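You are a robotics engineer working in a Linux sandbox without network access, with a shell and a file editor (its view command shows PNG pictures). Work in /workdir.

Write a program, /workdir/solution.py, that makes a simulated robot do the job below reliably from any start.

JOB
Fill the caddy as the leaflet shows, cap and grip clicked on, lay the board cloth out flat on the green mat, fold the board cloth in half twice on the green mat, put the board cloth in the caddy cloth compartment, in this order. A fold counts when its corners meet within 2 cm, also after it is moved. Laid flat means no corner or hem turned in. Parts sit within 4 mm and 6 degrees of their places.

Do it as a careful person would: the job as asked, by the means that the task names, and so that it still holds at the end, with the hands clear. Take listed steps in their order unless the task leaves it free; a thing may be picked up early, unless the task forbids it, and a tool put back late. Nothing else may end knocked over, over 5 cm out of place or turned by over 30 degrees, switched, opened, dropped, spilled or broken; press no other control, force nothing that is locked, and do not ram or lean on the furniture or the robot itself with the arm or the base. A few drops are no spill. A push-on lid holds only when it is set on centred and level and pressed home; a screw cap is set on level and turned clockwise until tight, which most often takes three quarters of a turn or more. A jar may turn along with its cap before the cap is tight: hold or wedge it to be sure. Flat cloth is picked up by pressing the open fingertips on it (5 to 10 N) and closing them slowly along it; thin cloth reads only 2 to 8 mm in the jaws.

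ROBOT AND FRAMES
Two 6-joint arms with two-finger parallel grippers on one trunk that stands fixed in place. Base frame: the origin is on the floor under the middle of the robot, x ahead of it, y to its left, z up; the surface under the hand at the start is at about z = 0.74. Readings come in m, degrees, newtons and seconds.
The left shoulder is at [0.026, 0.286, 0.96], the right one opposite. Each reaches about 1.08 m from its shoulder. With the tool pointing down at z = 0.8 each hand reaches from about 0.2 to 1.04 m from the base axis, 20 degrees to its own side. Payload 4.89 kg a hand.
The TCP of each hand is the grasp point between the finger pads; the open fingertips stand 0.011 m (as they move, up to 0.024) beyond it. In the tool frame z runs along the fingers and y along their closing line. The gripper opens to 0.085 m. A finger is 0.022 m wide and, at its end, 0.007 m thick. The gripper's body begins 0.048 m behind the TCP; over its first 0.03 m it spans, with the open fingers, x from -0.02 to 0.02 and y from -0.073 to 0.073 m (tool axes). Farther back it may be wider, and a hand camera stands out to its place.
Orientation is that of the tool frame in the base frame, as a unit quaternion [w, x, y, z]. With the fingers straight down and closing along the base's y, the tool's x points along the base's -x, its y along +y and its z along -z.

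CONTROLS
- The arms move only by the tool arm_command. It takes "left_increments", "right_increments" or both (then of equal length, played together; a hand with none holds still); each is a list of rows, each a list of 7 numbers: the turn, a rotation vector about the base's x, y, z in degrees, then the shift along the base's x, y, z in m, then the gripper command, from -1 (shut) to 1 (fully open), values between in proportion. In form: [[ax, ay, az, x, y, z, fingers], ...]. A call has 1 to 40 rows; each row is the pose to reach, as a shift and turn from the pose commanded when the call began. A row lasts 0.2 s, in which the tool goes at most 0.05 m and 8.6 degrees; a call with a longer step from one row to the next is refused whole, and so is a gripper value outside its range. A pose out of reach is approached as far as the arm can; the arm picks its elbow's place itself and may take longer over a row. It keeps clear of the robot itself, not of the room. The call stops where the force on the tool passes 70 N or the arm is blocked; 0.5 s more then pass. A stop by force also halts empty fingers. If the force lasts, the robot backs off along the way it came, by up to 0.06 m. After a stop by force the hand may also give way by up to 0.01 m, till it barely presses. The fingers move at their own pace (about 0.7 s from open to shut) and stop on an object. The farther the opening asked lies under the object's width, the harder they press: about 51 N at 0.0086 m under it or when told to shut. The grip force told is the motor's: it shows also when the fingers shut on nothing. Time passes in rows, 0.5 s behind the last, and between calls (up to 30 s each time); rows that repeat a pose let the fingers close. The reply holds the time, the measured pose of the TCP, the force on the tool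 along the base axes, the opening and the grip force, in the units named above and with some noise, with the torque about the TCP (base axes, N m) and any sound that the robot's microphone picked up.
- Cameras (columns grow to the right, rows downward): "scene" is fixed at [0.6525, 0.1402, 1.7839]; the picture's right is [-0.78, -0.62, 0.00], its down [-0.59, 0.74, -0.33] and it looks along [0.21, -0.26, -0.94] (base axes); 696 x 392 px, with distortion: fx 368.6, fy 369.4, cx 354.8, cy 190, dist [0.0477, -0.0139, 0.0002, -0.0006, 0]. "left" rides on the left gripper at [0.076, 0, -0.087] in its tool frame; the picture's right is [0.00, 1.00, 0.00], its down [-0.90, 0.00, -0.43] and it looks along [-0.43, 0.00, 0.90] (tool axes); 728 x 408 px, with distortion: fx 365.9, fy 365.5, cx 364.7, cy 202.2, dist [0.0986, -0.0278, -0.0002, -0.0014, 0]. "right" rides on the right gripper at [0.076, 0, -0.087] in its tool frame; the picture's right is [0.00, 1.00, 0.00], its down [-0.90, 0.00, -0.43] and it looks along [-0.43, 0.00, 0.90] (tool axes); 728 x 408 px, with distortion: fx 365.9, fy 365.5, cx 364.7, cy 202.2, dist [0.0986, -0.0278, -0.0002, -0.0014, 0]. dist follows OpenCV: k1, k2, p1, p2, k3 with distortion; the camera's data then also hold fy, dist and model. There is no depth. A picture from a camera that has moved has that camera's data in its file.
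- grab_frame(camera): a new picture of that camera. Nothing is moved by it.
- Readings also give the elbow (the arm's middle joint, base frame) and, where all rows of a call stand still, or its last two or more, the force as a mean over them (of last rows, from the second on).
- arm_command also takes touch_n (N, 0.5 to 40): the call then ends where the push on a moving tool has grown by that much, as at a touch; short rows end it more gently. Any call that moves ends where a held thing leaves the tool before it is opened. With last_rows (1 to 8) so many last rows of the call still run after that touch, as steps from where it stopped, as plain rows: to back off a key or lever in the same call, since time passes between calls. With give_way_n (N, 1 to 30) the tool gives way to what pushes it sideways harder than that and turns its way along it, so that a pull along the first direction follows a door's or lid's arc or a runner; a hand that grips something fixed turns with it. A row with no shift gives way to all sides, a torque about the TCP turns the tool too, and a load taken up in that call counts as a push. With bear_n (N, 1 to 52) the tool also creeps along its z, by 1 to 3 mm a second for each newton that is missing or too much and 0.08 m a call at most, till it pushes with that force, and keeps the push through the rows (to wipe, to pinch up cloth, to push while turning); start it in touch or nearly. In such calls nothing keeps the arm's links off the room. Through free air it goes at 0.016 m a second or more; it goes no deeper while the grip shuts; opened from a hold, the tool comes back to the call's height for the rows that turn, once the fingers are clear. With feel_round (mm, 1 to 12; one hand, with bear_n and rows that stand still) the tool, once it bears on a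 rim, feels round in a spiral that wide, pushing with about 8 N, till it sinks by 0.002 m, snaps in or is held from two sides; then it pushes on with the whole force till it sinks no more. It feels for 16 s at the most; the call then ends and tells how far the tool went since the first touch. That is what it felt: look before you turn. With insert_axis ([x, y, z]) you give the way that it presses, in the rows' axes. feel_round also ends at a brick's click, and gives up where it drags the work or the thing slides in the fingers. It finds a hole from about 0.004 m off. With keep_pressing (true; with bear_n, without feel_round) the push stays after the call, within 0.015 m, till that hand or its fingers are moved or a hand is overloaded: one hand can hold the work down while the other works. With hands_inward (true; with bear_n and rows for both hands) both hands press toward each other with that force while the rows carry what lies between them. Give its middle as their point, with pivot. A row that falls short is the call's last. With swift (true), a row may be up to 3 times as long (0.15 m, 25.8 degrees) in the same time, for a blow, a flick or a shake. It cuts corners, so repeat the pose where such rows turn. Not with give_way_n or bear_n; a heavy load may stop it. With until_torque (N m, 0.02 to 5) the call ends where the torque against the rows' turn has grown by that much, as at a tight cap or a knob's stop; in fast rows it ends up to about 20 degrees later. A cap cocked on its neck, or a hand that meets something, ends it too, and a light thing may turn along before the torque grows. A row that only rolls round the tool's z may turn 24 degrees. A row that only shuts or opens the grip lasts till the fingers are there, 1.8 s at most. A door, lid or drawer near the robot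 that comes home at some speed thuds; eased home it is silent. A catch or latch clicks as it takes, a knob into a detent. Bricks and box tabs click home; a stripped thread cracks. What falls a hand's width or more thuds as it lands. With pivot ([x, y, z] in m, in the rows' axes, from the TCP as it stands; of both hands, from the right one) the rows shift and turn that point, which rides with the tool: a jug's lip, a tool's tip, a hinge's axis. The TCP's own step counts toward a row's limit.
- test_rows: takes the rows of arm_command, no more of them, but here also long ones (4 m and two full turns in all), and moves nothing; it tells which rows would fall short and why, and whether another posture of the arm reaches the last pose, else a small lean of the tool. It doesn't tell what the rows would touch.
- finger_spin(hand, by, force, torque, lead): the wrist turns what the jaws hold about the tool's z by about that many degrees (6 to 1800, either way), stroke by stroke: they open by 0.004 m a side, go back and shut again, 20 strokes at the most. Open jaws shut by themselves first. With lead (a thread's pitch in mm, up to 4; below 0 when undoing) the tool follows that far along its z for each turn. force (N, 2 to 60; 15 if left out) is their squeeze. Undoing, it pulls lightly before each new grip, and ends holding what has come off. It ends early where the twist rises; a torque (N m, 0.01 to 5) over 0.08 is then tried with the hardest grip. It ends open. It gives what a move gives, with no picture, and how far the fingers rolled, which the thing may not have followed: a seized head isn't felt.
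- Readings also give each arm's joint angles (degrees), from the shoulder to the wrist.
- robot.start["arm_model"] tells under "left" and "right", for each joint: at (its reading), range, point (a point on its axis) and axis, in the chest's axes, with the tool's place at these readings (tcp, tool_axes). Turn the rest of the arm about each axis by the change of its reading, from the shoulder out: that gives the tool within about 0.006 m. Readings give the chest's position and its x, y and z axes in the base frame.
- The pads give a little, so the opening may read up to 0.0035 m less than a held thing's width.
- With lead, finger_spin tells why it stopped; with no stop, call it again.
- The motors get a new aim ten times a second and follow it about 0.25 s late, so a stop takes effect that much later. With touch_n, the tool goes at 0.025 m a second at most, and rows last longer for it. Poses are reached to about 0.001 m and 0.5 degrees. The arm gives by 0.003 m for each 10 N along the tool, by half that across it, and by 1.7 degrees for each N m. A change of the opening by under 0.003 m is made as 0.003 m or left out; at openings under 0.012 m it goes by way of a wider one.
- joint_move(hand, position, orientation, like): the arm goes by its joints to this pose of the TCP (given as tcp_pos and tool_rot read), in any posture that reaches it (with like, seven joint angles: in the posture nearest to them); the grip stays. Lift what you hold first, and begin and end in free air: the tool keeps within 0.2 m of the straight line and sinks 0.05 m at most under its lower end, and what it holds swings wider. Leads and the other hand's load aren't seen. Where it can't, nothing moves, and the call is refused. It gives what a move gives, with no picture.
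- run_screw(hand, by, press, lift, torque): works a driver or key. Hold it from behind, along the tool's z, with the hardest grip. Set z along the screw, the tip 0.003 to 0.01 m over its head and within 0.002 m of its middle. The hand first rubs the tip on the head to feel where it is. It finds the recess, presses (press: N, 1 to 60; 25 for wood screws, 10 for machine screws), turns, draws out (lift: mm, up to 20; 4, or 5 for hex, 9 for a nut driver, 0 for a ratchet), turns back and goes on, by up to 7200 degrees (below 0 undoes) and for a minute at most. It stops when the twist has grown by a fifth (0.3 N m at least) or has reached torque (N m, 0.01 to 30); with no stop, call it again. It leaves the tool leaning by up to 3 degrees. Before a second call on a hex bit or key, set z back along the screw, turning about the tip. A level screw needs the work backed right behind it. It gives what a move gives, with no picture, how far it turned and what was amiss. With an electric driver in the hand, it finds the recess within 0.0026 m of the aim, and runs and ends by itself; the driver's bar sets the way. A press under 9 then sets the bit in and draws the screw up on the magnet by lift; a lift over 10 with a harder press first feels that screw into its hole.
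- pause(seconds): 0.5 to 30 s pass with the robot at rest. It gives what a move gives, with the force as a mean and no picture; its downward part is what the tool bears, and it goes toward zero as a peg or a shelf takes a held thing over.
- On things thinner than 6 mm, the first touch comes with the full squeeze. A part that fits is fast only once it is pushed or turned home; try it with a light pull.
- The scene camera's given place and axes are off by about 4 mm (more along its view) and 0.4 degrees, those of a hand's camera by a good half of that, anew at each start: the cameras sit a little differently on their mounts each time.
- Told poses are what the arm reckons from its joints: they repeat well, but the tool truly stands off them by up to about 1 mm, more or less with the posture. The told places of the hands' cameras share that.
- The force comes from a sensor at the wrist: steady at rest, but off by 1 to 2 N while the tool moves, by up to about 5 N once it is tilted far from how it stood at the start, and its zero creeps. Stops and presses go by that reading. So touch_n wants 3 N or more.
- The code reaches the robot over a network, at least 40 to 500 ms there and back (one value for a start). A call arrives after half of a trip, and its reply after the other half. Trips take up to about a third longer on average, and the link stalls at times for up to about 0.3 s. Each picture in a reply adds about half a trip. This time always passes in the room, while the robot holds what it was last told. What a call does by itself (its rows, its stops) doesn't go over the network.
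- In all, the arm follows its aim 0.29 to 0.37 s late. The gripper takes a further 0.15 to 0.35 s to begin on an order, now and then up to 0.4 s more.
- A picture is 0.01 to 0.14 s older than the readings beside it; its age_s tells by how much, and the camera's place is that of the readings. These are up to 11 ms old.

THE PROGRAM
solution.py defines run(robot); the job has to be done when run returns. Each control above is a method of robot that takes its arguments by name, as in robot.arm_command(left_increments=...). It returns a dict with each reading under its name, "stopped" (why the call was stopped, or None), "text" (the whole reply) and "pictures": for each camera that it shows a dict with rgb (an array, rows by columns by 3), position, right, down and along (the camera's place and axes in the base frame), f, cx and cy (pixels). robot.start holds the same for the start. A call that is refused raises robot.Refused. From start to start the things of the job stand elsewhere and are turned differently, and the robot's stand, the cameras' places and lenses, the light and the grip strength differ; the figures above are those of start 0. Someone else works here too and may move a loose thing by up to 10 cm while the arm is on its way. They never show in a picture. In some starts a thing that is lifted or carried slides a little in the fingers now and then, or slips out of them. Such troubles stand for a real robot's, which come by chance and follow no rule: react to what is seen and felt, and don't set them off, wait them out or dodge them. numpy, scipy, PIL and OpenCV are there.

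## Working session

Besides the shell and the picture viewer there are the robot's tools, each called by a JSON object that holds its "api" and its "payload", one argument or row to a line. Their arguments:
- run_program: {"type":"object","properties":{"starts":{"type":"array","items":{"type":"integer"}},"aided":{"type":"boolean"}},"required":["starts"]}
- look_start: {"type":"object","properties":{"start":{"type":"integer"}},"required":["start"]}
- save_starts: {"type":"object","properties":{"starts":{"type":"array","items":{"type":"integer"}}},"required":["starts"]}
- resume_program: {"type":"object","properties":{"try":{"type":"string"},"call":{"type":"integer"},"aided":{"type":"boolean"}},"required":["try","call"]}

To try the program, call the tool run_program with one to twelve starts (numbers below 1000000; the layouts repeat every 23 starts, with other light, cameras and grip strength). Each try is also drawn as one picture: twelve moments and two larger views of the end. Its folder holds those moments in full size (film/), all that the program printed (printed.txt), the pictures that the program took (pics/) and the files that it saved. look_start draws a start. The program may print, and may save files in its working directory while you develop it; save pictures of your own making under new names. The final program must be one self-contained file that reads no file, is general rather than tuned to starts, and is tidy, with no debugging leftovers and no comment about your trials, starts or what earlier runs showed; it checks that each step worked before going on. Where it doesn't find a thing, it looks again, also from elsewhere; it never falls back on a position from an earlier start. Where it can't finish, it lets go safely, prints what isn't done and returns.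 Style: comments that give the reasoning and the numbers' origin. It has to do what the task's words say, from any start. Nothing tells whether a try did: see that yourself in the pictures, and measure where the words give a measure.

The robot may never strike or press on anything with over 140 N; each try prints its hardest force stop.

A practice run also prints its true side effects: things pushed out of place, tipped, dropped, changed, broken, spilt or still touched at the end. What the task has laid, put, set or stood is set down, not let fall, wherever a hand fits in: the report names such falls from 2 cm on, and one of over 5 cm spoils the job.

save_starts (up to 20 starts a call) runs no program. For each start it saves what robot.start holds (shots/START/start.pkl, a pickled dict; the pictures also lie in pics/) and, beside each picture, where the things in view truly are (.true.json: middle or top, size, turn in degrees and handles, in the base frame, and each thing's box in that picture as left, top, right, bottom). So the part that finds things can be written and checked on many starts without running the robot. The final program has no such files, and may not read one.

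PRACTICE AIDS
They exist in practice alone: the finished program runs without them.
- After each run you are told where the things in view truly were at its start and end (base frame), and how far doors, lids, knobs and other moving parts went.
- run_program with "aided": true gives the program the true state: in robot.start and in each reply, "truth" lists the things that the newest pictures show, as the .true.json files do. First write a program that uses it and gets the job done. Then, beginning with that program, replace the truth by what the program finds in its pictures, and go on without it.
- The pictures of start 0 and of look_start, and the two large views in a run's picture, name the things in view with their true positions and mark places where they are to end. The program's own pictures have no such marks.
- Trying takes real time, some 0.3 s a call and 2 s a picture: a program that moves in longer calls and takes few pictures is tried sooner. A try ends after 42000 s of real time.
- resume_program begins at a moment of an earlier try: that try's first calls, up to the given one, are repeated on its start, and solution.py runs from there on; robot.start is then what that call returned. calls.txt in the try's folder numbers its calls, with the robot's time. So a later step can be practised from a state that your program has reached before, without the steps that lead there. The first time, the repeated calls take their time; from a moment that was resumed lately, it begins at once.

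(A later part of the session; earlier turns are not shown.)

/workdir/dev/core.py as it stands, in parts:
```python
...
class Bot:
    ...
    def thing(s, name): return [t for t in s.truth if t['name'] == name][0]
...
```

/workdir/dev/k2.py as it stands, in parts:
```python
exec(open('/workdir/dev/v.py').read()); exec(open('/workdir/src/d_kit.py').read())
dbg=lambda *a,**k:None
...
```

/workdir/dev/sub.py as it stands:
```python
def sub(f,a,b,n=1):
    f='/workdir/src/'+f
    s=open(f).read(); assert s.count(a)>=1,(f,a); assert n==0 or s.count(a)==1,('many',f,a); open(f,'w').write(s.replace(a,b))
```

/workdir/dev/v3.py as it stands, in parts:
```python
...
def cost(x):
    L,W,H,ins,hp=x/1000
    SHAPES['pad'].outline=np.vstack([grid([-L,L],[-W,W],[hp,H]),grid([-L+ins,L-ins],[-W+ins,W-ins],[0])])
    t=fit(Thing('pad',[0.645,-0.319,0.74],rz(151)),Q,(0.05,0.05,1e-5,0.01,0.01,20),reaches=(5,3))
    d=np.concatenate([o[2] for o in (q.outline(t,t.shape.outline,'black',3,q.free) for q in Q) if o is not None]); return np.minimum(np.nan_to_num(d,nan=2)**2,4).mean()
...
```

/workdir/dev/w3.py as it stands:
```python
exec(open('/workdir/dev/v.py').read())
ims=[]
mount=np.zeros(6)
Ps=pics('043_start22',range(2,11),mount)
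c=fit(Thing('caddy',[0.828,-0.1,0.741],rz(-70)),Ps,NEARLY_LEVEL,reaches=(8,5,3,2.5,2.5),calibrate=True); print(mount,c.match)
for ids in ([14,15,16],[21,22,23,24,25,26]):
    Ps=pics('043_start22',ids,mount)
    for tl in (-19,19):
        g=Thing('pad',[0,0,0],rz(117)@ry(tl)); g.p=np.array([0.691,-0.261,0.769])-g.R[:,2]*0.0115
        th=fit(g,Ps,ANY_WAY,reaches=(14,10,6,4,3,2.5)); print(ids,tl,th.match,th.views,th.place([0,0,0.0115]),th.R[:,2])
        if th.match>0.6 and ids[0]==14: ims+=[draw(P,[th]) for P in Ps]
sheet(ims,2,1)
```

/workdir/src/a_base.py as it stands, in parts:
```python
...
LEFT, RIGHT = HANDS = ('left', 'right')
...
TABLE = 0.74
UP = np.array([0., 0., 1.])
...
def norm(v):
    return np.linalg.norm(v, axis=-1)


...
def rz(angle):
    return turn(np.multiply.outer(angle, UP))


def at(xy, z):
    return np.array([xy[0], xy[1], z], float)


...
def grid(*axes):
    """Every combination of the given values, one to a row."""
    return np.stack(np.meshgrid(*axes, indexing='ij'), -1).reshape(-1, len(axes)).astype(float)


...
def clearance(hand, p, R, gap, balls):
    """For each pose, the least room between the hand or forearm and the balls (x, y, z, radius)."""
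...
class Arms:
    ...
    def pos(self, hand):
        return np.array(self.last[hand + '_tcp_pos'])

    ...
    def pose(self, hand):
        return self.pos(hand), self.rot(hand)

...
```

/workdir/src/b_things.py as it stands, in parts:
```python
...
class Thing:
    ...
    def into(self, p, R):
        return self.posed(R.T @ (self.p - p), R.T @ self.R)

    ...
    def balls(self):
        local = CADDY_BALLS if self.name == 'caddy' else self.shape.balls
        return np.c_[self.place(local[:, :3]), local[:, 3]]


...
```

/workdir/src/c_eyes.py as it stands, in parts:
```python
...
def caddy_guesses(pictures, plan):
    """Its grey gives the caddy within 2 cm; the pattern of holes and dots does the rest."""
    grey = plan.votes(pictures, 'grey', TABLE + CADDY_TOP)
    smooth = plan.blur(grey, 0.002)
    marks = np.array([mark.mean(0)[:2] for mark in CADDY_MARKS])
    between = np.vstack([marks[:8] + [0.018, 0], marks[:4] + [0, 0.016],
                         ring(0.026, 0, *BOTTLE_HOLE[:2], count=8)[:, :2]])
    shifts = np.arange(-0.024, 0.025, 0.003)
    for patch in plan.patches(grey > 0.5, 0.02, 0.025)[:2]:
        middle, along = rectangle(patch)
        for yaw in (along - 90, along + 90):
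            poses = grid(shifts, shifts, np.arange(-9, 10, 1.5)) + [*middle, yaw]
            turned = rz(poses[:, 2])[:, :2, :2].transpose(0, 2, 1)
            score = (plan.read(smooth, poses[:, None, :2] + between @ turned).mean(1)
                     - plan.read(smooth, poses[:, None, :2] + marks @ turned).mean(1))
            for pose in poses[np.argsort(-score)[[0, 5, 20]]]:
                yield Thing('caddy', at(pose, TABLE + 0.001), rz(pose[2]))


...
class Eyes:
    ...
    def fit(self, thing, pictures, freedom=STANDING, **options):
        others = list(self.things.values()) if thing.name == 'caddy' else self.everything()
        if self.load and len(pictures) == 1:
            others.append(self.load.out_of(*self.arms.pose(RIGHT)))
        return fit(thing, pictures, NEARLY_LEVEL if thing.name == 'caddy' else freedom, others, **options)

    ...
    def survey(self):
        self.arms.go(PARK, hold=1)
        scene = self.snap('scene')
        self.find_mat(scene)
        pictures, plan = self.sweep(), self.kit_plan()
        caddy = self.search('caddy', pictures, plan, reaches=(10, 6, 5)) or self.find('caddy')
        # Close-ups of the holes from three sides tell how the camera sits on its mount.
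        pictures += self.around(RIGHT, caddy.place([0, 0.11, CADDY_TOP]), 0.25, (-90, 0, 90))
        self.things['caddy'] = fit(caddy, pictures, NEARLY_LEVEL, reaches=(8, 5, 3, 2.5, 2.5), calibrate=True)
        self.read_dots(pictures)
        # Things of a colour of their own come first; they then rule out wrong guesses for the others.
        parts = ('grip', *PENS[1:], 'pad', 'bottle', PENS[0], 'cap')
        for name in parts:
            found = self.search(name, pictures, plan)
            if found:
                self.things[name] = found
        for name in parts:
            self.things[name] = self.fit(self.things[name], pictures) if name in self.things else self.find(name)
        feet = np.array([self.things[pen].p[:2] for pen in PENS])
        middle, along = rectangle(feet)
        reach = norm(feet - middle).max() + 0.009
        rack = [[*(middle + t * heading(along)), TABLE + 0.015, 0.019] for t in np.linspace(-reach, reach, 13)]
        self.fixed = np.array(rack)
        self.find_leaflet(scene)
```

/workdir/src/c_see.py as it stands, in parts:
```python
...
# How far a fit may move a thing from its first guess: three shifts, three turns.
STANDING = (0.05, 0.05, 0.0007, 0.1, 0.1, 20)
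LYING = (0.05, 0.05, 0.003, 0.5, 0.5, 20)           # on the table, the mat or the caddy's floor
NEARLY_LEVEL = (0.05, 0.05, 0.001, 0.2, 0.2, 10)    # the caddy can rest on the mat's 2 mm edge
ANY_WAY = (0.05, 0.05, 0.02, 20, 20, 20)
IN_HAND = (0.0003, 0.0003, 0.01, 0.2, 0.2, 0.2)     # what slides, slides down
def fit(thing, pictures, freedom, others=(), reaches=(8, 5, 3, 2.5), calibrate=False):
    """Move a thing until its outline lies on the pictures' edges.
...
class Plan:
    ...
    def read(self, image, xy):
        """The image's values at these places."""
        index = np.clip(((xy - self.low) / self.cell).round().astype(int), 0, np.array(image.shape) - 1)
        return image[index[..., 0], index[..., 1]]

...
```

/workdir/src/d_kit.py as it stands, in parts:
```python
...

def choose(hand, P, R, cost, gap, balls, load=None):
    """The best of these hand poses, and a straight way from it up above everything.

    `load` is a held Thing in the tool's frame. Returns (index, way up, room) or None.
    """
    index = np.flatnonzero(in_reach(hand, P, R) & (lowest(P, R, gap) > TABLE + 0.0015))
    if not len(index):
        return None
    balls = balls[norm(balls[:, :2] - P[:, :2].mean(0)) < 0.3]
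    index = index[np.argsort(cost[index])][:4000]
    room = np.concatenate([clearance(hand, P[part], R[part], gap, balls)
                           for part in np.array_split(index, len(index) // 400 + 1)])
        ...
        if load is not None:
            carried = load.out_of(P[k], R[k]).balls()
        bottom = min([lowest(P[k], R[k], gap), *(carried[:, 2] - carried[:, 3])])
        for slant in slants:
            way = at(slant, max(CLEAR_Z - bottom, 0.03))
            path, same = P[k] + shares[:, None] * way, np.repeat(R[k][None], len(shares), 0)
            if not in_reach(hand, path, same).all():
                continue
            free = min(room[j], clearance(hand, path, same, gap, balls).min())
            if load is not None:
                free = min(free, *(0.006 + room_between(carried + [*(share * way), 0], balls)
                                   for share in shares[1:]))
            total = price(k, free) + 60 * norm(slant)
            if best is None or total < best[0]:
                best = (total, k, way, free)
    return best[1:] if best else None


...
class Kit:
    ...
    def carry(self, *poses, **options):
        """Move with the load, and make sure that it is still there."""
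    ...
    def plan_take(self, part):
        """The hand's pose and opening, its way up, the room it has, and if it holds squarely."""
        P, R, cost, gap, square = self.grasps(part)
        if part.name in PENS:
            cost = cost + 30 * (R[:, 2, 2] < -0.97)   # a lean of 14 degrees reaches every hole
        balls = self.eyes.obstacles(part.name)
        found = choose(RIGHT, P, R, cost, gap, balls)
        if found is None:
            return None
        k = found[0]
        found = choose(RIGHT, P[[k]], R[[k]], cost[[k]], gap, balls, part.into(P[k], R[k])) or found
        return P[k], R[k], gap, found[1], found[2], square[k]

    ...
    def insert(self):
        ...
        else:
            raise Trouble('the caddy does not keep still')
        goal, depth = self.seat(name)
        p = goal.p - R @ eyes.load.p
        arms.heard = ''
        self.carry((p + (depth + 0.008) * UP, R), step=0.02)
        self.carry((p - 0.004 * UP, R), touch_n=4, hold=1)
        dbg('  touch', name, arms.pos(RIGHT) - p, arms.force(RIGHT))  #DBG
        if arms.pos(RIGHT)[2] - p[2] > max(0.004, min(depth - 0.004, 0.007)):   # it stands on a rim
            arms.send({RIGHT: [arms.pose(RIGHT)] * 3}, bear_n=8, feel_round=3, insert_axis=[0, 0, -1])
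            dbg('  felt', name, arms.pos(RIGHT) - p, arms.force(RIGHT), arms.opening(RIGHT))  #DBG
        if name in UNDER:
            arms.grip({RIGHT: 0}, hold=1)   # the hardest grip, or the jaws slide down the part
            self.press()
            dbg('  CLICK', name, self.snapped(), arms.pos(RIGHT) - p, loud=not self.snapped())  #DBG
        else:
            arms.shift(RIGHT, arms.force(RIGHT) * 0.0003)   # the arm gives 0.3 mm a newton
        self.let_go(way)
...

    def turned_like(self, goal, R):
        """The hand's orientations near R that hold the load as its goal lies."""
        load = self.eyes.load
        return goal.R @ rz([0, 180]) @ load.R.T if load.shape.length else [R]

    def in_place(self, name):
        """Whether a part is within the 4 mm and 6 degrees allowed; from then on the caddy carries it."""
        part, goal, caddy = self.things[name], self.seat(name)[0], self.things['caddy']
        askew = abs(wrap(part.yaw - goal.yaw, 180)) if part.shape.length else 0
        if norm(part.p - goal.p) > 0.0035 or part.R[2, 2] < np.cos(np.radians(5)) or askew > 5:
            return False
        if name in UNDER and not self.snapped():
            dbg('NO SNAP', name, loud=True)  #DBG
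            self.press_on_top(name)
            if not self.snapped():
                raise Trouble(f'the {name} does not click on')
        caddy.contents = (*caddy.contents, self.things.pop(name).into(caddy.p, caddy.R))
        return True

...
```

```bash
cd /workdir && python3 - <<'E'
exec(open('/workdir/dev/sub.py').read())
C='c_see.py'; E_='c_eyes.py'; D='d_kit.py'
sub(C,"STANDING = (0.05, 0.05, 0.0007, 0.1, 0.1, 20)","STANDING = (0.05, 0.05, 1e-5, 0.005, 0.005, 20)")
sub(C,"NEARLY_LEVEL = (0.05, 0.05, 0.001, 0.2, 0.2, 10)    # the caddy can rest on the mat's 2 mm edge\n","")
sub(E_,"return fit(thing, pictures, NEARLY_LEVEL if thing.name == 'caddy' else freedom, others, **options)","return fit(thing, pictures, freedom, others, **options)")
sub(E_,"fit(caddy, pictures, NEARLY_LEVEL,","fit(caddy, pictures, STANDING,")
sub(E_,"""                yield Thing('caddy', at(pose, TABLE + 0.001), rz(pose[2]))""","""                yield Thing('caddy', at(pose, TABLE + 0.001), rz(pose[2]))  # partly on the 2 mm mat""")
sub(D,"def choose(hand, P, R, cost, gap, balls, load=None):","def choose(hand, P, R, cost, gap, balls, load=None, between=np.empty((0, 4))):")
sub(D,"""    `load` is a held Thing in the tool's frame. Returns (index, way up, room) or None.""","""    `load` is a held Thing in the tool's frame, `between` the balls of what is to come between
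    the jaws. Returns (index, way up, room) or None.""")
sub(D,"""            free = min(room[j], clearance(hand, path, same, gap, balls).min())
""","""            free = min(room[j], clearance(hand, path, same, gap, balls).min(),
                       clearance(hand, path, same, gap, between).min() * 2)
""")
sub(D,"""        found = choose(RIGHT, P, R, cost, gap, balls)
        if found is None:
            return None
        k = found[0]
        found = choose(RIGHT, P[[k]], R[[k]], cost[[k]], gap, balls, part.into(P[k], R[k])) or found""","""        found = choose(RIGHT, P, R, cost, gap, balls, between=part.balls())
        if found is None:
            return None
        k = found[0]
        found = choose(RIGHT, P[[k]], R[[k]], cost[[k]], gap, balls, part.into(P[k], R[k]), part.balls()) or found""")
sub(D,"""        if arms.pos(RIGHT)[2] - p[2] > max(0.004, min(depth - 0.004, 0.007)):   # it stands on a rim
""","""        high = arms.pos(RIGHT)[2] - p[2]
        if name == 'pad' and high > 0.002:
            self.tap_round(p, R, high)
        elif high > max(0.004, min(depth - 0.004, 0.007)):   # it stands on a rim
""")
sub(D,"""    def turned_like(self""","""    def tap_round(self, p, R, high):
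        \"\"\"Try the pad a little to each side until it sinks; felt round, it would drag the caddy.

        The recess is 5 mm deep and leaves it 1 to 1.2 mm a side.
        \"\"\"
        sides = grid([0, -1, 1], [0, -1, 1])[[1, 2, 3, 6, 4, 5, 7, 8]]
        for side in [*(0.0015 * sides), *(0.003 * sides[:4]), (0, 0)]:
            q = p + self.things['caddy'].R @ at(side, 0)
            self.carry((at(self.arms.pos(RIGHT), p[2] + high + 0.003), R), (q + (high + 0.003) * UP, R))
            self.carry((q - 0.004 * UP, R), touch_n=4, hold=1)
            dbg('  tap', side, self.arms.pos(RIGHT) - p, loud=True)  #DBG
            if self.arms.pos(RIGHT)[2] - p[2] < high - 0.0025:
                break

    def turned_like(self""")
sub(D,"""        if norm(part.p - goal.p) > 0.0035 or part""","""        # All but the pad are held to a millimetre by their holes, if they are in them at all.
        if norm(part.p - goal.p) > (0.003 if name == 'pad' else 0.007) or part""")
sub(D,"""\"\"\"Whether a part is within the 4 mm and 6 degrees allowed; from then on the caddy carries it.\"\"\"""","""\"\"\"Whether a part sits in its seat; from then on the caddy carries it.\"\"\"""")
sub(D,"""        caddy.contents = (*caddy.contents, self.things.pop(name).into(caddy.p, caddy.R))
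""","""        del self.things[name]
        caddy.contents = (*caddy.contents, goal.into(caddy.p, caddy.R))
""")
E
sed -i 's/NEARLY_LEVEL/STANDING/' dev/w3.py; python3 dev/v8.py | grep -v mat; cat dev/k2.py | head -30
```

```text
     cad 0.7/1.00/-0.1 gri 1.5/1.00/0.6 blu 0.7/1.00 red 0.3/0.97 gre 0.6/1.00 pad 1.2/0.97/-0.3 bot 0.4/1.00 bla 0.4/1.00 cap 0.4/0.96
     cad 0.2/1.00/-0.2 gri 0.3/1.00/0.3 blu 0.7/1.00 red 0.7/0.95 gre 0.8/0.97 pad 0.8/0.99/0.1 bot 5.4/1.00 bla 0.8/0.97 cap 1.2/1.00
     cad 0.2/1.00/0.1 gri 0.4/1.00/-0.2 blu 0.4/0.98 red 0.1/0.97 gre 0.4/1.00 pad 0.3/0.99/-0.7 bot 0.8/1.00 bla 0.3/0.98 cap 0.8/1.00
     cad 0.4/1.00/0.3 gri 0.2/0.99/0.2 blu 0.3/1.00 red 0.5/0.98 gre 0.3/1.00 pad 0.6/0.98/0.3 bot 0.7/1.00 bla 0.2/0.97 cap 0.2/1.00
     cad 1.1/1.00/-0.1 gri 2.0/0.99/-0.3 blu 0.5/0.97 red 0.7/0.97 gre 0.3/1.00 pad 2.0/0.98/-0.0 bot 1.2/1.00 bla 0.6/1.00 cap 1.6/1.00
     cad 1.1/1.00/0.0 gri 1.3/1.00/0.3 blu 0.1/1.00 red 0.7/0.97 gre 0.3/1.00 pad 1.1/1.00/0.2 bot 0.5/1.00 bla 0.5/0.98 cap 1.2/1.00
     cad 0.8/1.00/0.4 gri 0.4/1.00/-0.2 blu 0.6/0.98 red 0.4/1.00 gre 0.4/1.00 pad 1.8/1.00/-0.3 bot 0.4/1.00 bla 0.4/0.95 cap 0.2/1.00
     cad 0.7/1.00/0.4 gri 1.9/1.00/-0.2 blu 0.8/0.98 red 0.8/0.99 gre 0.8/1.00 pad 0.7/0.95/0.2 bot 0.6/1.00 bla 0.8/0.94 cap 0.7/1.00
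     cad 0.3/1.00/0.0 gri 0.6/1.00/-0.3 blu 0.5/0.97 red 0.5/0.97 gre 0.5/1.00 pad 0.7/0.98/-0.4 bot 0.5/1.00 bla 0.6/0.98 cap 1.1/1.00
     cad 1.6/1.00/-0.3 gri 1.3/1.00/0.0 blu 1.2/0.97 red 1.1/0.98 gre 1.3/0.97 pad 2.1/0.99/0.3 bot 1.5/1.00 bla 1.2/0.95 cap 1.0/1.00
     cad 0.7/1.00/-0.5 gri 0.4/1.00/-0.0 blu 0.5/1.00 red 0.3/0.98 gre 0.6/1.00 pad 0.2/1.00/0.4 bot 6.1/0.98 bla 0.4/0.98 cap 0.6/1.00
exec(open('/workdir/dev/v.py').read()); exec(open('/workdir/src/d_kit.py').read())
dbg=lambda *a,**k:None
for s in (1,2,3,5,6,8,9,11,13,16,21):
    run='042_start%d'%s
    class A: go=lambda *a,**k:None; truth=None
    e=Eyes(A()); P=pics(run,range(2,11),e.mounts[RIGHT]); S=pics(run,[1],e.mounts['scene'])[0]
    e.snap=lambda c:S; e.sweep=lambda:P[:6]; e.around=lambda *a:P[6:]; e.survey(); k=Kit(None,e); out=[]; t=time.time()
    for n in ['pad','grip','bottle','cap',*PENS]:
        pl=k.plan_take(e.things[n]); out.append(n[:3]+(' none' if pl is None else ' %.0f/%.0f%s'%(np.degrees(np.arccos(-pl[1][2,2])),pl[4]*1000,'' if pl[5] else '*'))); del e.things[n]
    print(s,*out,'%.1fs'%(time.time()-t))
```

```bash
cd /workdir && cat dev/core.py | head -150; cat dev/cl.py; cat dev/e8.py dev/e9.py
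```

```text
import numpy as np, cv2, pickle, json, time
from scipy.spatial.transform import Rotation
np.set_printoptions(precision=4,suppress=True,linewidth=150)
UP = np.array([0., 0., 1.])
DOWN = np.diag([-1., 1., -1.])
BASE = {'left': np.array([0.06, 0.42, 0.96]), 'right': np.array([0.06, -0.42, 0.96])}
SIDE = {'left': -1, 'right': 1}
def unit(v):
    v = np.asarray(v, float); return v / np.maximum(np.linalg.norm(v, axis=-1, keepdims=True), 1e-12)
def turn(rv): return Rotation.from_rotvec(rv, degrees=True).as_matrix()
def turn_of(R): return Rotation.from_matrix(R).as_rotvec(degrees=True)
def rz(a): return turn([0, 0, a])
def tool(spin=0., pitch=0., roll=0.):
    return rz(spin) @ turn([0, -pitch, 0]) @ turn([roll, 0, 0]) @ DOWN
def at(xy, z): return np.array([xy[0], xy[1], z], float)
def bearing(v): return np.degrees(np.arctan2(v[1], v[0]))
def heading(a): return np.array([np.cos(np.radians(a)), np.sin(np.radians(a))])
def wrap(a, period=360): return (a + period / 2) % period - period / 2
def wrist(hand, p, z):
    w = p - 0.242 * z; d = w - BASE[hand]
    h = np.arctan2(d[..., 1], d[..., 0]) - SIDE[hand] * np.arcsin(0.134 / np.hypot(d[..., 0], d[..., 1]))
    n = np.stack([-np.sin(h), np.cos(h), 0 * h], -1)
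    return w, n, unit(np.cross(z, n))
def posture(hand, p, R):
    z = R[..., 2]; w, n, u = wrist(hand, p, z)
    d = w - 0.1 * u - BASE[hand] - SIDE[hand] * 0.134 * n
    stretch = np.linalg.norm(d, axis=-1)
    roll = np.degrees(np.arctan2((np.cross(-u, R[..., 0]) * -z).sum(-1), (-u * R[..., 0]).sum(-1)))
    return stretch, roll
def rolled(hand, p, z, roll):
    u = wrist(hand, p, z)[2]; x = turn(-z * roll) @ -u
    return np.stack([x, np.cross(z, x), z], -1)
def tip(gap): return 0.0245 - 0.0568 + np.sqrt(0.057 ** 2 - (gap / 2 - 0.005) ** 2)
def project(p, X):
    d = np.asarray(X, float) - p['position']; z = d @ p['along']; x = d @ p['right'] / z; y = d @ p['down'] / z
    k1, k2, p1, p2, k3 = p['dist']; r2 = x * x + y * y; k = 1 + r2 * (k1 + r2 * (k2 + r2 * k3))
    xd = x * k + 2 * p1 * x * y + p2 * (r2 + 2 * x * x); yd = y * k + p1 * (r2 + 2 * y * y) + 2 * p2 * x * y
    uv = np.stack([p['f'] * xd + p['cx'], p['fy'] * yd + p['cy']], -1)
    return np.where(((z <= 0) | (r2 > 2.2))[..., None], -1e4, uv)
def top(p, z, x0, x1, y0, y1, res):
    xs = np.arange(x1, x0, -res); ys = np.arange(y1, y0, -res)
    X = np.stack([*np.meshgrid(xs, ys, indexing='ij'), np.full((len(xs), len(ys)), z)], -1)
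    uv = project(p, X).astype(np.float32)
    return cv2.remap(p['rgb'], uv[..., 0], uv[..., 1], cv2.INTER_CUBIC)
CAM = np.array([0.076, 0, -0.087]); ALONG = np.array([-0.43, 0, 0.903])
class Bot:
    def __init__(s, robot):
        s.r = robot; s.last = robot.start; s.P = {}; s.truth = robot.start.get('truth')
        s.gap = {h: (lambda g: 0 if g < 0.012 else g)(robot.start[h + '_finger_gap']) for h in BASE}
    def pos(s, h): return np.array(s.last[h + '_tcp_pos'])
    def rot(s, h): w, x, y, z = s.last[h + '_tool_rot']; return Rotation.from_quat([x, y, z, w]).as_matrix()
    def opening(s, h): return s.last[h + '_finger_gap']
    def force(s, h): return np.array(s.last.get(h + '_mean force', s.last[h + '_force']))
    def send(s, poses, gaps=None, **kw):
        """poses: hand -> list of (p, R)"""
        n = len(next(iter(poses.values()))); k = 0
        while k < n:
            rows = {}
            for h, path in poses.items():
                p0, R0 = s.pos(h), s.rot(h); rows[h] = []
                for j, (p, R) in enumerate(path[k:k + 40]):
                    rv = turn_of(R @ R0.T)
                    if np.linalg.norm(rv) > 165: break
                    g = gaps[h][k + j] if gaps and h in gaps else s.gap[h]
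                    rows[h].append([*map(float, rv), *map(float, p - p0), float(np.clip(g / 0.0425 - 1, -1, 1))])
            m = min(map(len, rows.values()))
            s.last = s.r.arm_command(**{h + '_increments': r[:m] for h, r in rows.items()}, **kw); k += m
            for l in s.last['text'].split('\n'):
                if 'force on the tool changed' in l: continue
                if 'reach' in l or 'sound' in l or 'heard' in l or 'stopped' in l or 'click' in l or 'went' in l: print('   !', s.last['time'], l[:250])
            if s.last['stopped'] or 'out of reach' in s.last['text']: break
        if gaps:
            for h in gaps: s.gap[h] = gaps[h][-1]
        return s.last
    def go(s, step=0.045, hold=0, ease=False, **kw):
        """left=/right=: pose or list of poses (same number); pose = (p,R)"""
        way = {h: kw.pop(h) for h in BASE if h in kw}
        way = {h: [w] if isinstance(w, tuple) else list(w) for h, w in way.items()}
        poses = {h: [] for h in way}; cur = {h: (s.pos(h), s.rot(h)) for h in way}
        for i in range(len(next(iter(way.values())))):
            seg = {h: (cur[h], (np.array(way[h][i][0], float), cur[h][1] if way[h][i][1] is None else way[h][i][1])) for h in way}
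            n = 1
            for h, (a, b) in seg.items():
                dr = abs(posture(h, *b)[1] - posture(h, *a)[1]); dz = np.degrees(np.arccos(np.clip(a[1][:, 2] @ b[1][:, 2], -1, 1)))
                n = max(n, np.linalg.norm(b[0] - a[0]) / step, (dr + dz) / 7.5 + np.linalg.norm(b[0] - a[0]) * 15)
            n = int(np.ceil(n * (1.5 if ease else 1)))
            for h, (a, b) in seg.items():
                r0, r1 = posture(h, *a)[1], posture(h, *b)[1]
                for t in np.arange(1, n + 1) / n:
                    if ease: t = t * t * (3 - 2 * t)
                    p = a[0] + t * (b[0] - a[0]); z = unit(a[1][:, 2] + t * (b[1][:, 2] - a[1][:, 2]))
                    poses[h].append((p, rolled(h, p, z, r0 + t * (r1 - r0))))
                cur[h] = b
        for h in poses: poses[h] += [poses[h][-1]] * hold
        return s.send(poses, **kw)
    def grip(s, n=1, hold=0, **kw):
        g = {h: kw.pop(h) for h in BASE if h in kw}
        return s.send({h: [(s.pos(h), s.rot(h))] * (n + hold) for h in g}, {h: list(np.linspace(s.gap[h], g[h], n + 1)[1:]) + [g[h]] * hold for h in g}, **kw)
    def grab(s, c, name=None):
        r = s.r.grab_frame(camera=c); p = r['pictures'][c]; s.truth = r.get('truth')
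        if name:
            name = '%02d_%s' % (len(s.P), name); s.P[name] = dict(p, truth=s.truth, state={k: v for k, v in s.last.items() if k.startswith(('left', 'right', 'time'))})
            cv2.imwrite('v_' + name + '.png', p['rgb'][:, :, ::-1]); pickle.dump(s.P[name], open('v_' + name + '.pkl', 'wb'))
        return p
    def thing(s, name): return [t for t in s.truth if t['name'] == name][0]
    def view(s, h, target, dist, spin=0, pitch=-25.5):
        R = tool(spin, pitch); return np.array(target) - dist * (R @ ALONG) - R @ CAM, R
def lean_for(h, p, spin, lim=0.808):
    best=None
    for sp in (spin, spin+180):
        for pitch in sorted(range(-45,46,5),key=abs):
            R=tool(sp,pitch); st,roll=posture(h,p,R)
            if st<lim and abs(roll)<170:
                c=abs(pitch)+abs(roll)*0.05
                if best is None or c<best[0]: best=(c,R)
                break
    return best[1] if best else None
def pinch(b, pts, gap=0.05, Rs=None, n=3, bear=7, high=0.86):
    # pts: hand -> (xy, spin)
    Rs=Rs or {h:lean_for(h,at(q,0.79),sp) for h,(q,sp) in pts.items()}
    for h in pts: b.gap[h]=gap
    tcp=lambda h,z: at(pts[h][0],z)-tip(gap)*Rs[h][:,2]
    b.go(**{h:[(tcp(h,high),Rs[h]),(tcp(h,0.76),Rs[h])] for h in pts})
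    for h in pts:
        b.go(**{h:(tcp(h,0.735),Rs[h])},touch_n=4)
        r=b.grip(**{h:0},n=n,hold=2,bear_n=bear,insert_axis=[0,0,-1])
        print('pinched',h,b.pos(h),'pitch',np.degrees(np.arccos(-Rs[h][2,2])).round(),b.opening(h),b.force(h),r['time'])
    return all(b.opening(h)>0.001 for h in pts)
def cloth(b,cam='scene',name=None):
    b.grab(cam,name); cl=b.thing('board cloth'); C=np.array(cl['own_corners'])
    print('  cloth',name,C.tolist(),cl['lies_open'],cl['top_z'],'sides',np.linalg.norm(C-np.roll(C,1,0),axis=1).round(3))
    return np.array(cl['centre']),C
def shove_caddy(b,y0):
    t=b.thing('kit caddy'); c=np.array(t['centre'][:2]); a=t['yaw']; M=rz(a)[:2,:2]
    ext=abs(M[1,0])*0.105+abs(M[1,1])*0.156
    need=c[1]+ext-(y0-0.2)
    if need<=0: return
    opts=[(c+M@np.array(l),a+s) for l,s in [((0.1025,0.0),90),((-0.1025,0.0),90),((0,-0.1535),0)]]
    q,sp=min(opts,key=lambda o:np.linalg.norm(o[0]-BASE['right'][:2]))
    R=lean_for('right',at(q,0.8),sp); b.gap['right']=0.03
    b.go(right=[(at(q,0.95),R),(at(q,0.777),R)]); b.grip(right=0,hold=2); print('wall',b.opening('right'),b.force('right'))
    d=np.array([min(0,0.77-c[0]),-need,0])
    b.go(right=(b.pos('right')+d,None),step=0.02); print('slid',b.force('right'),b.last['right_wrist_torque'])
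    b.grip(right=0.03); b.go(right=(b.pos('right')+[0,0,0.2],None))
def orange(rgb):
    f=cv2.GaussianBlur(rgb.astype(np.float32),(0,0),0.8); r,g,b=f[...,0],f[...,1],f[...,2]
    return ((r-g)>0.13*(r+g+b)+3)&(g>b)
class Top:
    def __init__(s,p,c,half=0.3,z=0.743,res=0.001):
        s.x1,s.y1,s.res=c[0]+half,c[1]+half,res
        s.rgb=top(p,z,c[0]-half,s.x1,c[1]-half,s.y1,res)
    def xy(s,cr): cr=np.asarray(cr,float); return np.stack([s.x1-cr[...,1]*s.res,s.y1-cr[...,0]*s.res],-1)
    def px(s,xy): xy=np.asarray(xy,float); return np.stack([(s.y1-xy[...,1])/s.res,(s.x1-xy[...,0])/s.res],-1)
def outline(T):
    m=cv2.morphologyEx(orange(T.rgb).astype(np.uint8),cv2.MORPH_CLOSE,np.ones((3,3)))
    c=max(cv2.findContours(m,cv2.RETR_EXTERNAL,cv2.CHAIN_APPROX_NONE)[0],key=cv2.contourArea)
    T.mask=np.zeros_like(m); cv2.drawContours(T.mask,[c],-1,1,-1); T.area=T.mask.sum()*T.res**2
    P=T.xy(c[:,0]); P=(np.roll(P,1,0)+P+np.roll(P,-1,0))/3
    if np.sum(P[:,0]*np.roll(P[:,1],-1)-P[:,1]*np.roll(P[:,0],-1))<0: P=P[::-1]
    s=np.r_[0,np.cumsum(np.linalg.norm(np.roll(P,-1,0)-P,axis=1))]; t=np.arange(0,s[-1],0.001)
    P=np.vstack([P,P[:1]]); T.P=P=np.stack([np.interp(t,s,P[:,0]),np.interp(t,s,P[:,1])],1)
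    a,b_=np.roll(P,22,0)-P,np.roll(P,-22,0)-P
    ang=np.degrees(np.arctan2(b_[:,0]*a[:,1]-b_[:,1]*a[:,0],(a*b_).sum(1)))%360
    out=[]
    for i in np.argsort(ang):
        if ang[i]>150: break
        if ang[i]>ang[np.arange(i-15,i+16)%len(P)].min(): continue
        u=unit(P[(i-28)%len(P)]-P[(i-5)%len(P)]); v=unit(P[(i+28)%len(P)]-P[(i+5)%len(P)])
        out.append(dict(p=P[i],i=i,angle=float(ang[i]),into=unit(unit(a[i])+unit(b_[i])),u=u,v=v))
    T.corners=out
    return T
def look_cloth(b,h,c,name,hgt=0.42):
    best=None
    for sp in range(-160,161,20):
        for pitch in (-25,-15,-5):
            p,R=b.view(h,at(c,0.74),hgt,sp,pitch); st,roll=posture(h,p,R)
            if st<0.80 and abs(roll)<165:
                cost=(pitch+25)*3+abs(roll)*0.1
                if best is None or cost<best[0]: best=(cost,p,R)
    b.gap[h]=0.085
    b.go(**{h:[(at(b.pos(h),max(b.pos(h)[2],0.88)),None),best[1:]]},hold=1)
    p=b.grab(h,name); T=outline(Top(p,c))
    im=T.rgb[:,:,::-1].copy(); cl=b.thing('board cloth'); T.C=np.array(cl['own_corners'])
    for k,q in enumerate(T.px(T.C[:,:2])): cv2.circle(im,tuple(map(int,q)),3,(255,0,0),-1); cv2.putText(im,str(k),(int(q[0])+4,int(q[1])),0,0.5,(255,0,0),1)
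    for k in T.corners: q=T.px(k['p']-0.02*k['into']); cv2.putText(im,'%d'%k['angle'],(int(q[0])-10,int(q[1])+4),0,0.45,(0,0,0),1)
    cv2.putText(im,'%s area %.4f open %.2f'%(name,T.area,cl['lies_open']),(5,585),0,0.6,(0,0,255),2)
    cv2.imwrite('t_%02d_%s.png'%(len(b.P)-1,name),im)
    print('  ',name,'area %.4f'%T.area,'open',cl['lies_open'],'top',cl['top_z'],'sides',np.linalg.norm(T.C-np.roll(T.C,1,0),axis=1).round(3))
    return T
PARK={'left':([0.55,0.55,1.02],tool()),'right':([0.55,-0.45,1.02],tool())}
def radial(h,p,lean):
    a=bearing((p-BASE[h])[:2])-SIDE[h]*8
    return tool(a,lean)
def tips(p,R,gap=0.0): return (np.array(p)-tip(gap)*R[:,2],R)
def tipof(b,h): return b.pos(h)+tip(0)*b.rot(h)[:,2]
def stretch(b,fmax=4):
    L,Rr='left','right'; d=unit(at(b.pos(L)-b.pos(Rr),0))
    b.go(**{h:(b.pos(h),None) for h in BASE},hold=2); f0=(b.force(Rr)-b.force(L))@d; log=[]
    for k in range(22):
        b.go(**{h:(b.pos(h)-SIDE[h]*0.004*d,None) for h in BASE},hold=2)
        w=np.linalg.norm(tipof(b,L)-tipof(b,Rr)); f=((b.force(Rr)-b.force(L))@d-f0)/2; log.append((round(w,3),round(f,1)))
        if f>fmax or w>0.3: break
    print('stretch',np.array(log[-3:]).tolist(),b.opening(L),b.opening(Rr))
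    return w-0.006
def heap_pick(b,T):
    k=min(T.corners,key=lambda k:np.linalg.norm(k['p']-T.C[2,:2]))
    k2=min(T.corners,key=lambda k:np.linalg.norm(k['p']-T.C[3,:2]))
    pinch(b,{'left':(k['p']+0.03*k['into'],bearing(k['into']))},gap=0.045,Rs={'left':tool(np.clip(bearing(k['into']),-160,160))})
    q=k2['p']+0.03*k2['into']
    for dev in (0,15,-15,30,-30,45,-45,60,-60,90):
        R=lean_for('right',at(q,0.80),bearing(k2['into'])+dev)
        if R is not None: break
    pinch(b,{'right':(q,0)},gap=0.045,Rs={'right':R})
def press(b,pts,Rs,gap=0.0,high=0.80,n=4):
    for h in pts: b.gap[h]=gap
    tcp=lambda h,z: at(pts[h],z)-tip(gap)*Rs[h][:,2]
    b.go(**{h:[(tcp(h,high),Rs[h]),(tcp(h,0.755),Rs[h])] for h in pts})
    for h in pts: b.go(**{h:(tcp(h,0.735),Rs[h])},touch_n=n)
    print('pressed',[(h,tipof(b,h).round(4).tolist(),b.force(h).tolist()) for h in pts])
def pinch2(b,pts,Rs,gap=0.04,bear=7,n=4,high=0.82):
    for h in pts: b.gap[h]=gap
    tcp=lambda h,z: at(pts[h],z)-tip(gap)*Rs[h][:,2]
    b.go(**{h:[(tcp(h,high),Rs[h]),(tcp(h,0.756),Rs[h])] for h in pts})
    for h in pts: b.go(**{h:(tcp(h,0.735),Rs[h])},touch_n=4)
    b.grip(**{h:0 for h in pts},n=n,hold=2,bear_n=bear,insert_axis=[0,0,-1])
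    print('pinched',[(h,tipof(b,h).round(4).tolist(),np.round(pts[h],4).tolist(),b.opening(h)) for h in pts])
def edge_pinch(b,pts,inward,Rs,take=0.028,gap=0.04,n=8,bear=8,tilt=3):
    # pts: points on the edge; inward: unit xy
    m=at(inward,0); ax=np.cross(m,UP); Rs={h:turn(ax*tilt)@R for h,R in Rs.items()}
    for h in pts: b.gap[h]=gap
    tcp=lambda h,z: at(pts[h],z)+m*(take-gap/2)-tip(gap)*Rs[h][:,2]
    b.go(**{h:[(tcp(h,0.80),Rs[h]),(tcp(h,0.756),Rs[h])] for h in pts})
    for h in pts: b.go(**{h:(tcp(h,0.735),Rs[h])},touch_n=4)
    f=[min(k,n)/n for k in range(1,n+3)]
    b.send({h:[(b.pos(h)+m*gap/2*t*0.9,Rs[h]) for t in f] for h in pts},{h:[gap*(1-t) for t in f] for h in pts},bear_n=bear,insert_axis=[0,0,-1])
    print('edge pinched',[(h,tipof(b,h).round(4).tolist(),b.opening(h)) for h in pts])
def side_view(b,h,target,name,spin=0,pitch=55,dist=0.2):
    b.gap[h]=0.085
    b.go(**{h:b.view(h,target,dist,spin,pitch)}); return cloth(b,h,name)
def first_lay(b,y0):
    L,Rr='left','right'
    b.go(**{h:(b.pos(h)+[0,0,0.06],None) for h in BASE},step=0.03)
    w=np.linalg.norm(tipof(b,L)-tipof(b,Rr))
    b.go(**{h:([0.66,y0-SIDE[h]*min(w,0.17)/2,1.08],tool(SIDE[h]*60,10)) for h in BASE},step=0.035)
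    w=stretch(b)
    pose=lambda h,x,z,s,lean: tips([x,y0-SIDE[h]*w/2,z],tool(SIDE[h]*s,lean))
    b.go(**{h:[pose(h,0.66,1.0,60,10),pose(h,0.68,0.96,60,10),pose(h,0.80,0.82,50,15),pose(h,0.88,0.77,45,20),pose(h,0.95,0.752,45,30)] for h in BASE},step=0.025,hold=1)
    b.grip(left=0.05,right=0.05,n=3)
    b.go(**{h:(b.pos(h)+[-0.03,0,0.12],None) for h in BASE})
def hem_lay(b,T,y0,gap,inset):
    L,Rr='left','right'
    C=T.C[:,:2]; i=np.argsort(C[:,0])[:2]; i=i[np.argsort(-C[i,1])]
    pts={};Rs={}
    for h,j in zip((L,Rr),i):
        k=min(T.corners,key=lambda k:np.linalg.norm(k['p']-C[j]))
        hem,side=(k['v'],k['u']) if h==L else (k['u'],k['v'])
        n=np.array([-hem[1],hem[0]]); n*=np.sign(n@side)
        q=k['p']+hem*0.018+n*(inset+gap/2)
        a=bearing(hem); print(h,'corner',k['p'],C[j],round(k['angle']),'hem',a.round())
        pts[h]=(q,a); Rs[h]=tool(a,15)
    pinch(b,pts,gap=gap,Rs=Rs)
    b.go(**{h:(b.pos(h)+[0,0,0.06],None) for h in BASE},step=0.03)
    w=np.linalg.norm(tipof(b,L)-tipof(b,Rr))
    pose=lambda h,x,z,lean,tilt=0: tips([x,y0-SIDE[h]*w/2,z],turn([0,-tilt,0])@tool(SIDE[h]*90,lean))
    b.go(**{h:pose(h,0.76,1.06,15) for h in BASE},step=0.035)
    w=stretch(b); cloth(b,'scene','hang')
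    b.go(**{h:[pose(h,0.985,1.05,15,45)] for h in BASE},step=0.03,hold=3,ease=True)
    b.go(**{h:[pose(h,0.975,0.98,15,45),pose(h,0.86,0.83,15,25),pose(h,0.75,0.765,15,10),pose(h,0.70,0.75,15,0)] for h in BASE},step=0.025,hold=1)
    cloth(b,'scene','low')
    for h in BASE:
        b.go(**{h:(b.pos(h)-[0,0,0.015],None)},touch_n=3)
        b.grip(**{h:gap},n=3,bear_n=3,insert_axis=[0,0,-1])
    b.go(**{h:(b.pos(h)+[0,0,0.12],None) for h in BASE})
def run(robot):
    b=Bot(robot)
    y0=b.thing('green mat')['top'][1]
    c=np.array(b.thing('board cloth')['centre'])
    shove_caddy(b,y0)
    b.go(right=PARK['right'])
    T=look_cloth(b,'left',c,'heap',0.36)
    heap_pick(b,T); first_lay(b,y0)
    b.go(right=PARK['right'])
    T=look_cloth(b,'left',[0.80,y0],'laid')
    hem_lay(b,T,y0,0.04,0.008)
    b.go(right=PARK['right'])
    T=look_cloth(b,'left',[0.80,y0],'laid2')
def run(robot):
    b=Bot(robot); y0=0.008
    w=0.259
    pose=lambda h,x,z,lean,tilt=0: tips([x,y0-SIDE[h]*w/2,z],turn([0,-tilt,0])@tool(SIDE[h]*90,lean))
    b.go(**{h:[pose(h,0.995,1.05,15,45)] for h in BASE},step=0.03,hold=3,ease=True)
    b.go(**{h:[pose(h,0.99,0.98,15,45),pose(h,0.88,0.84,15,20),pose(h,0.78,0.79,15,-15),pose(h,0.732,0.77,10,-30),pose(h,0.732,0.756,5,-30),pose(h,0.736,0.748,0,0)] for h in BASE},step=0.025,hold=1)
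    b.go(**{h:pose(h,0.736,0.7425,0,0) for h in BASE},hold=2); print(b.force('left'),b.force('right'),tipof(b,'left'),tipof(b,'right'))
    n=6
    b.send({h:[(b.pos(h)+[-0.035*min(k,n)/n,0,-0.002-0.003*(min(k,n)/n)**2],b.rot(h)) for k in range(1,n+3)] for h in BASE},{h:[0.045*min(k,n)/n for k in range(1,n+3)] for h in BASE})
    print(b.force('left'),b.force('right'),b.opening('left'))
    cloth(b,'right','open')
    b.go(**{h:(b.pos(h)+[0.0,0,0.12],None) for h in BASE})
    c,C=cloth(b)
    mid={'left':(C[1]+C[2])[:2]/2+[0,-0.02],'right':(C[0]+C[3])[:2]/2+[0,0.02]}
    b.go(right=PARK['right'])
    T=look_cloth(b,'left',[0.80,y0],'flat')
    b.go(left=([0.8,0.14,0.9],tool(-90)),right=([0.8,-0.14,0.9],tool(90)))
    pinch2(b,mid,{h:tool(SIDE[h]*90,10) for h in BASE})
    w=np.linalg.norm(tipof(b,'left')-tipof(b,'right')); yc=(tipof(b,'left')+tipof(b,'right'))[1]/2
    pose=lambda h,x,z,tilt=0: tips([x,yc-SIDE[h]*w/2,z],turn([0,-tilt,0])@tool(SIDE[h]*90,10))
    b.go(**{h:pose(h,0.87,0.90) for h in BASE},step=0.02,hold=2)
    cloth(b,'right','hang')
    b.go(**{h:[pose(h,0.87,0.885,10),pose(h,0.80,0.825,20),pose(h,0.73,0.77,40),pose(h,0.70,0.753,45)] for h in BASE},step=0.02,hold=1)
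    b.grip(left=0.025,right=0.025,n=2)
    b.go(**{h:[(b.pos(h)-0.04*b.rot(h)[:,2],None),(b.pos(h)+[-0.03,0,0.12],None)] for h in BASE})
    b.go(right=PARK['right'])
    T=look_cloth(b,'left',[0.80,y0],'fold1'); print(T.C.tolist())
```

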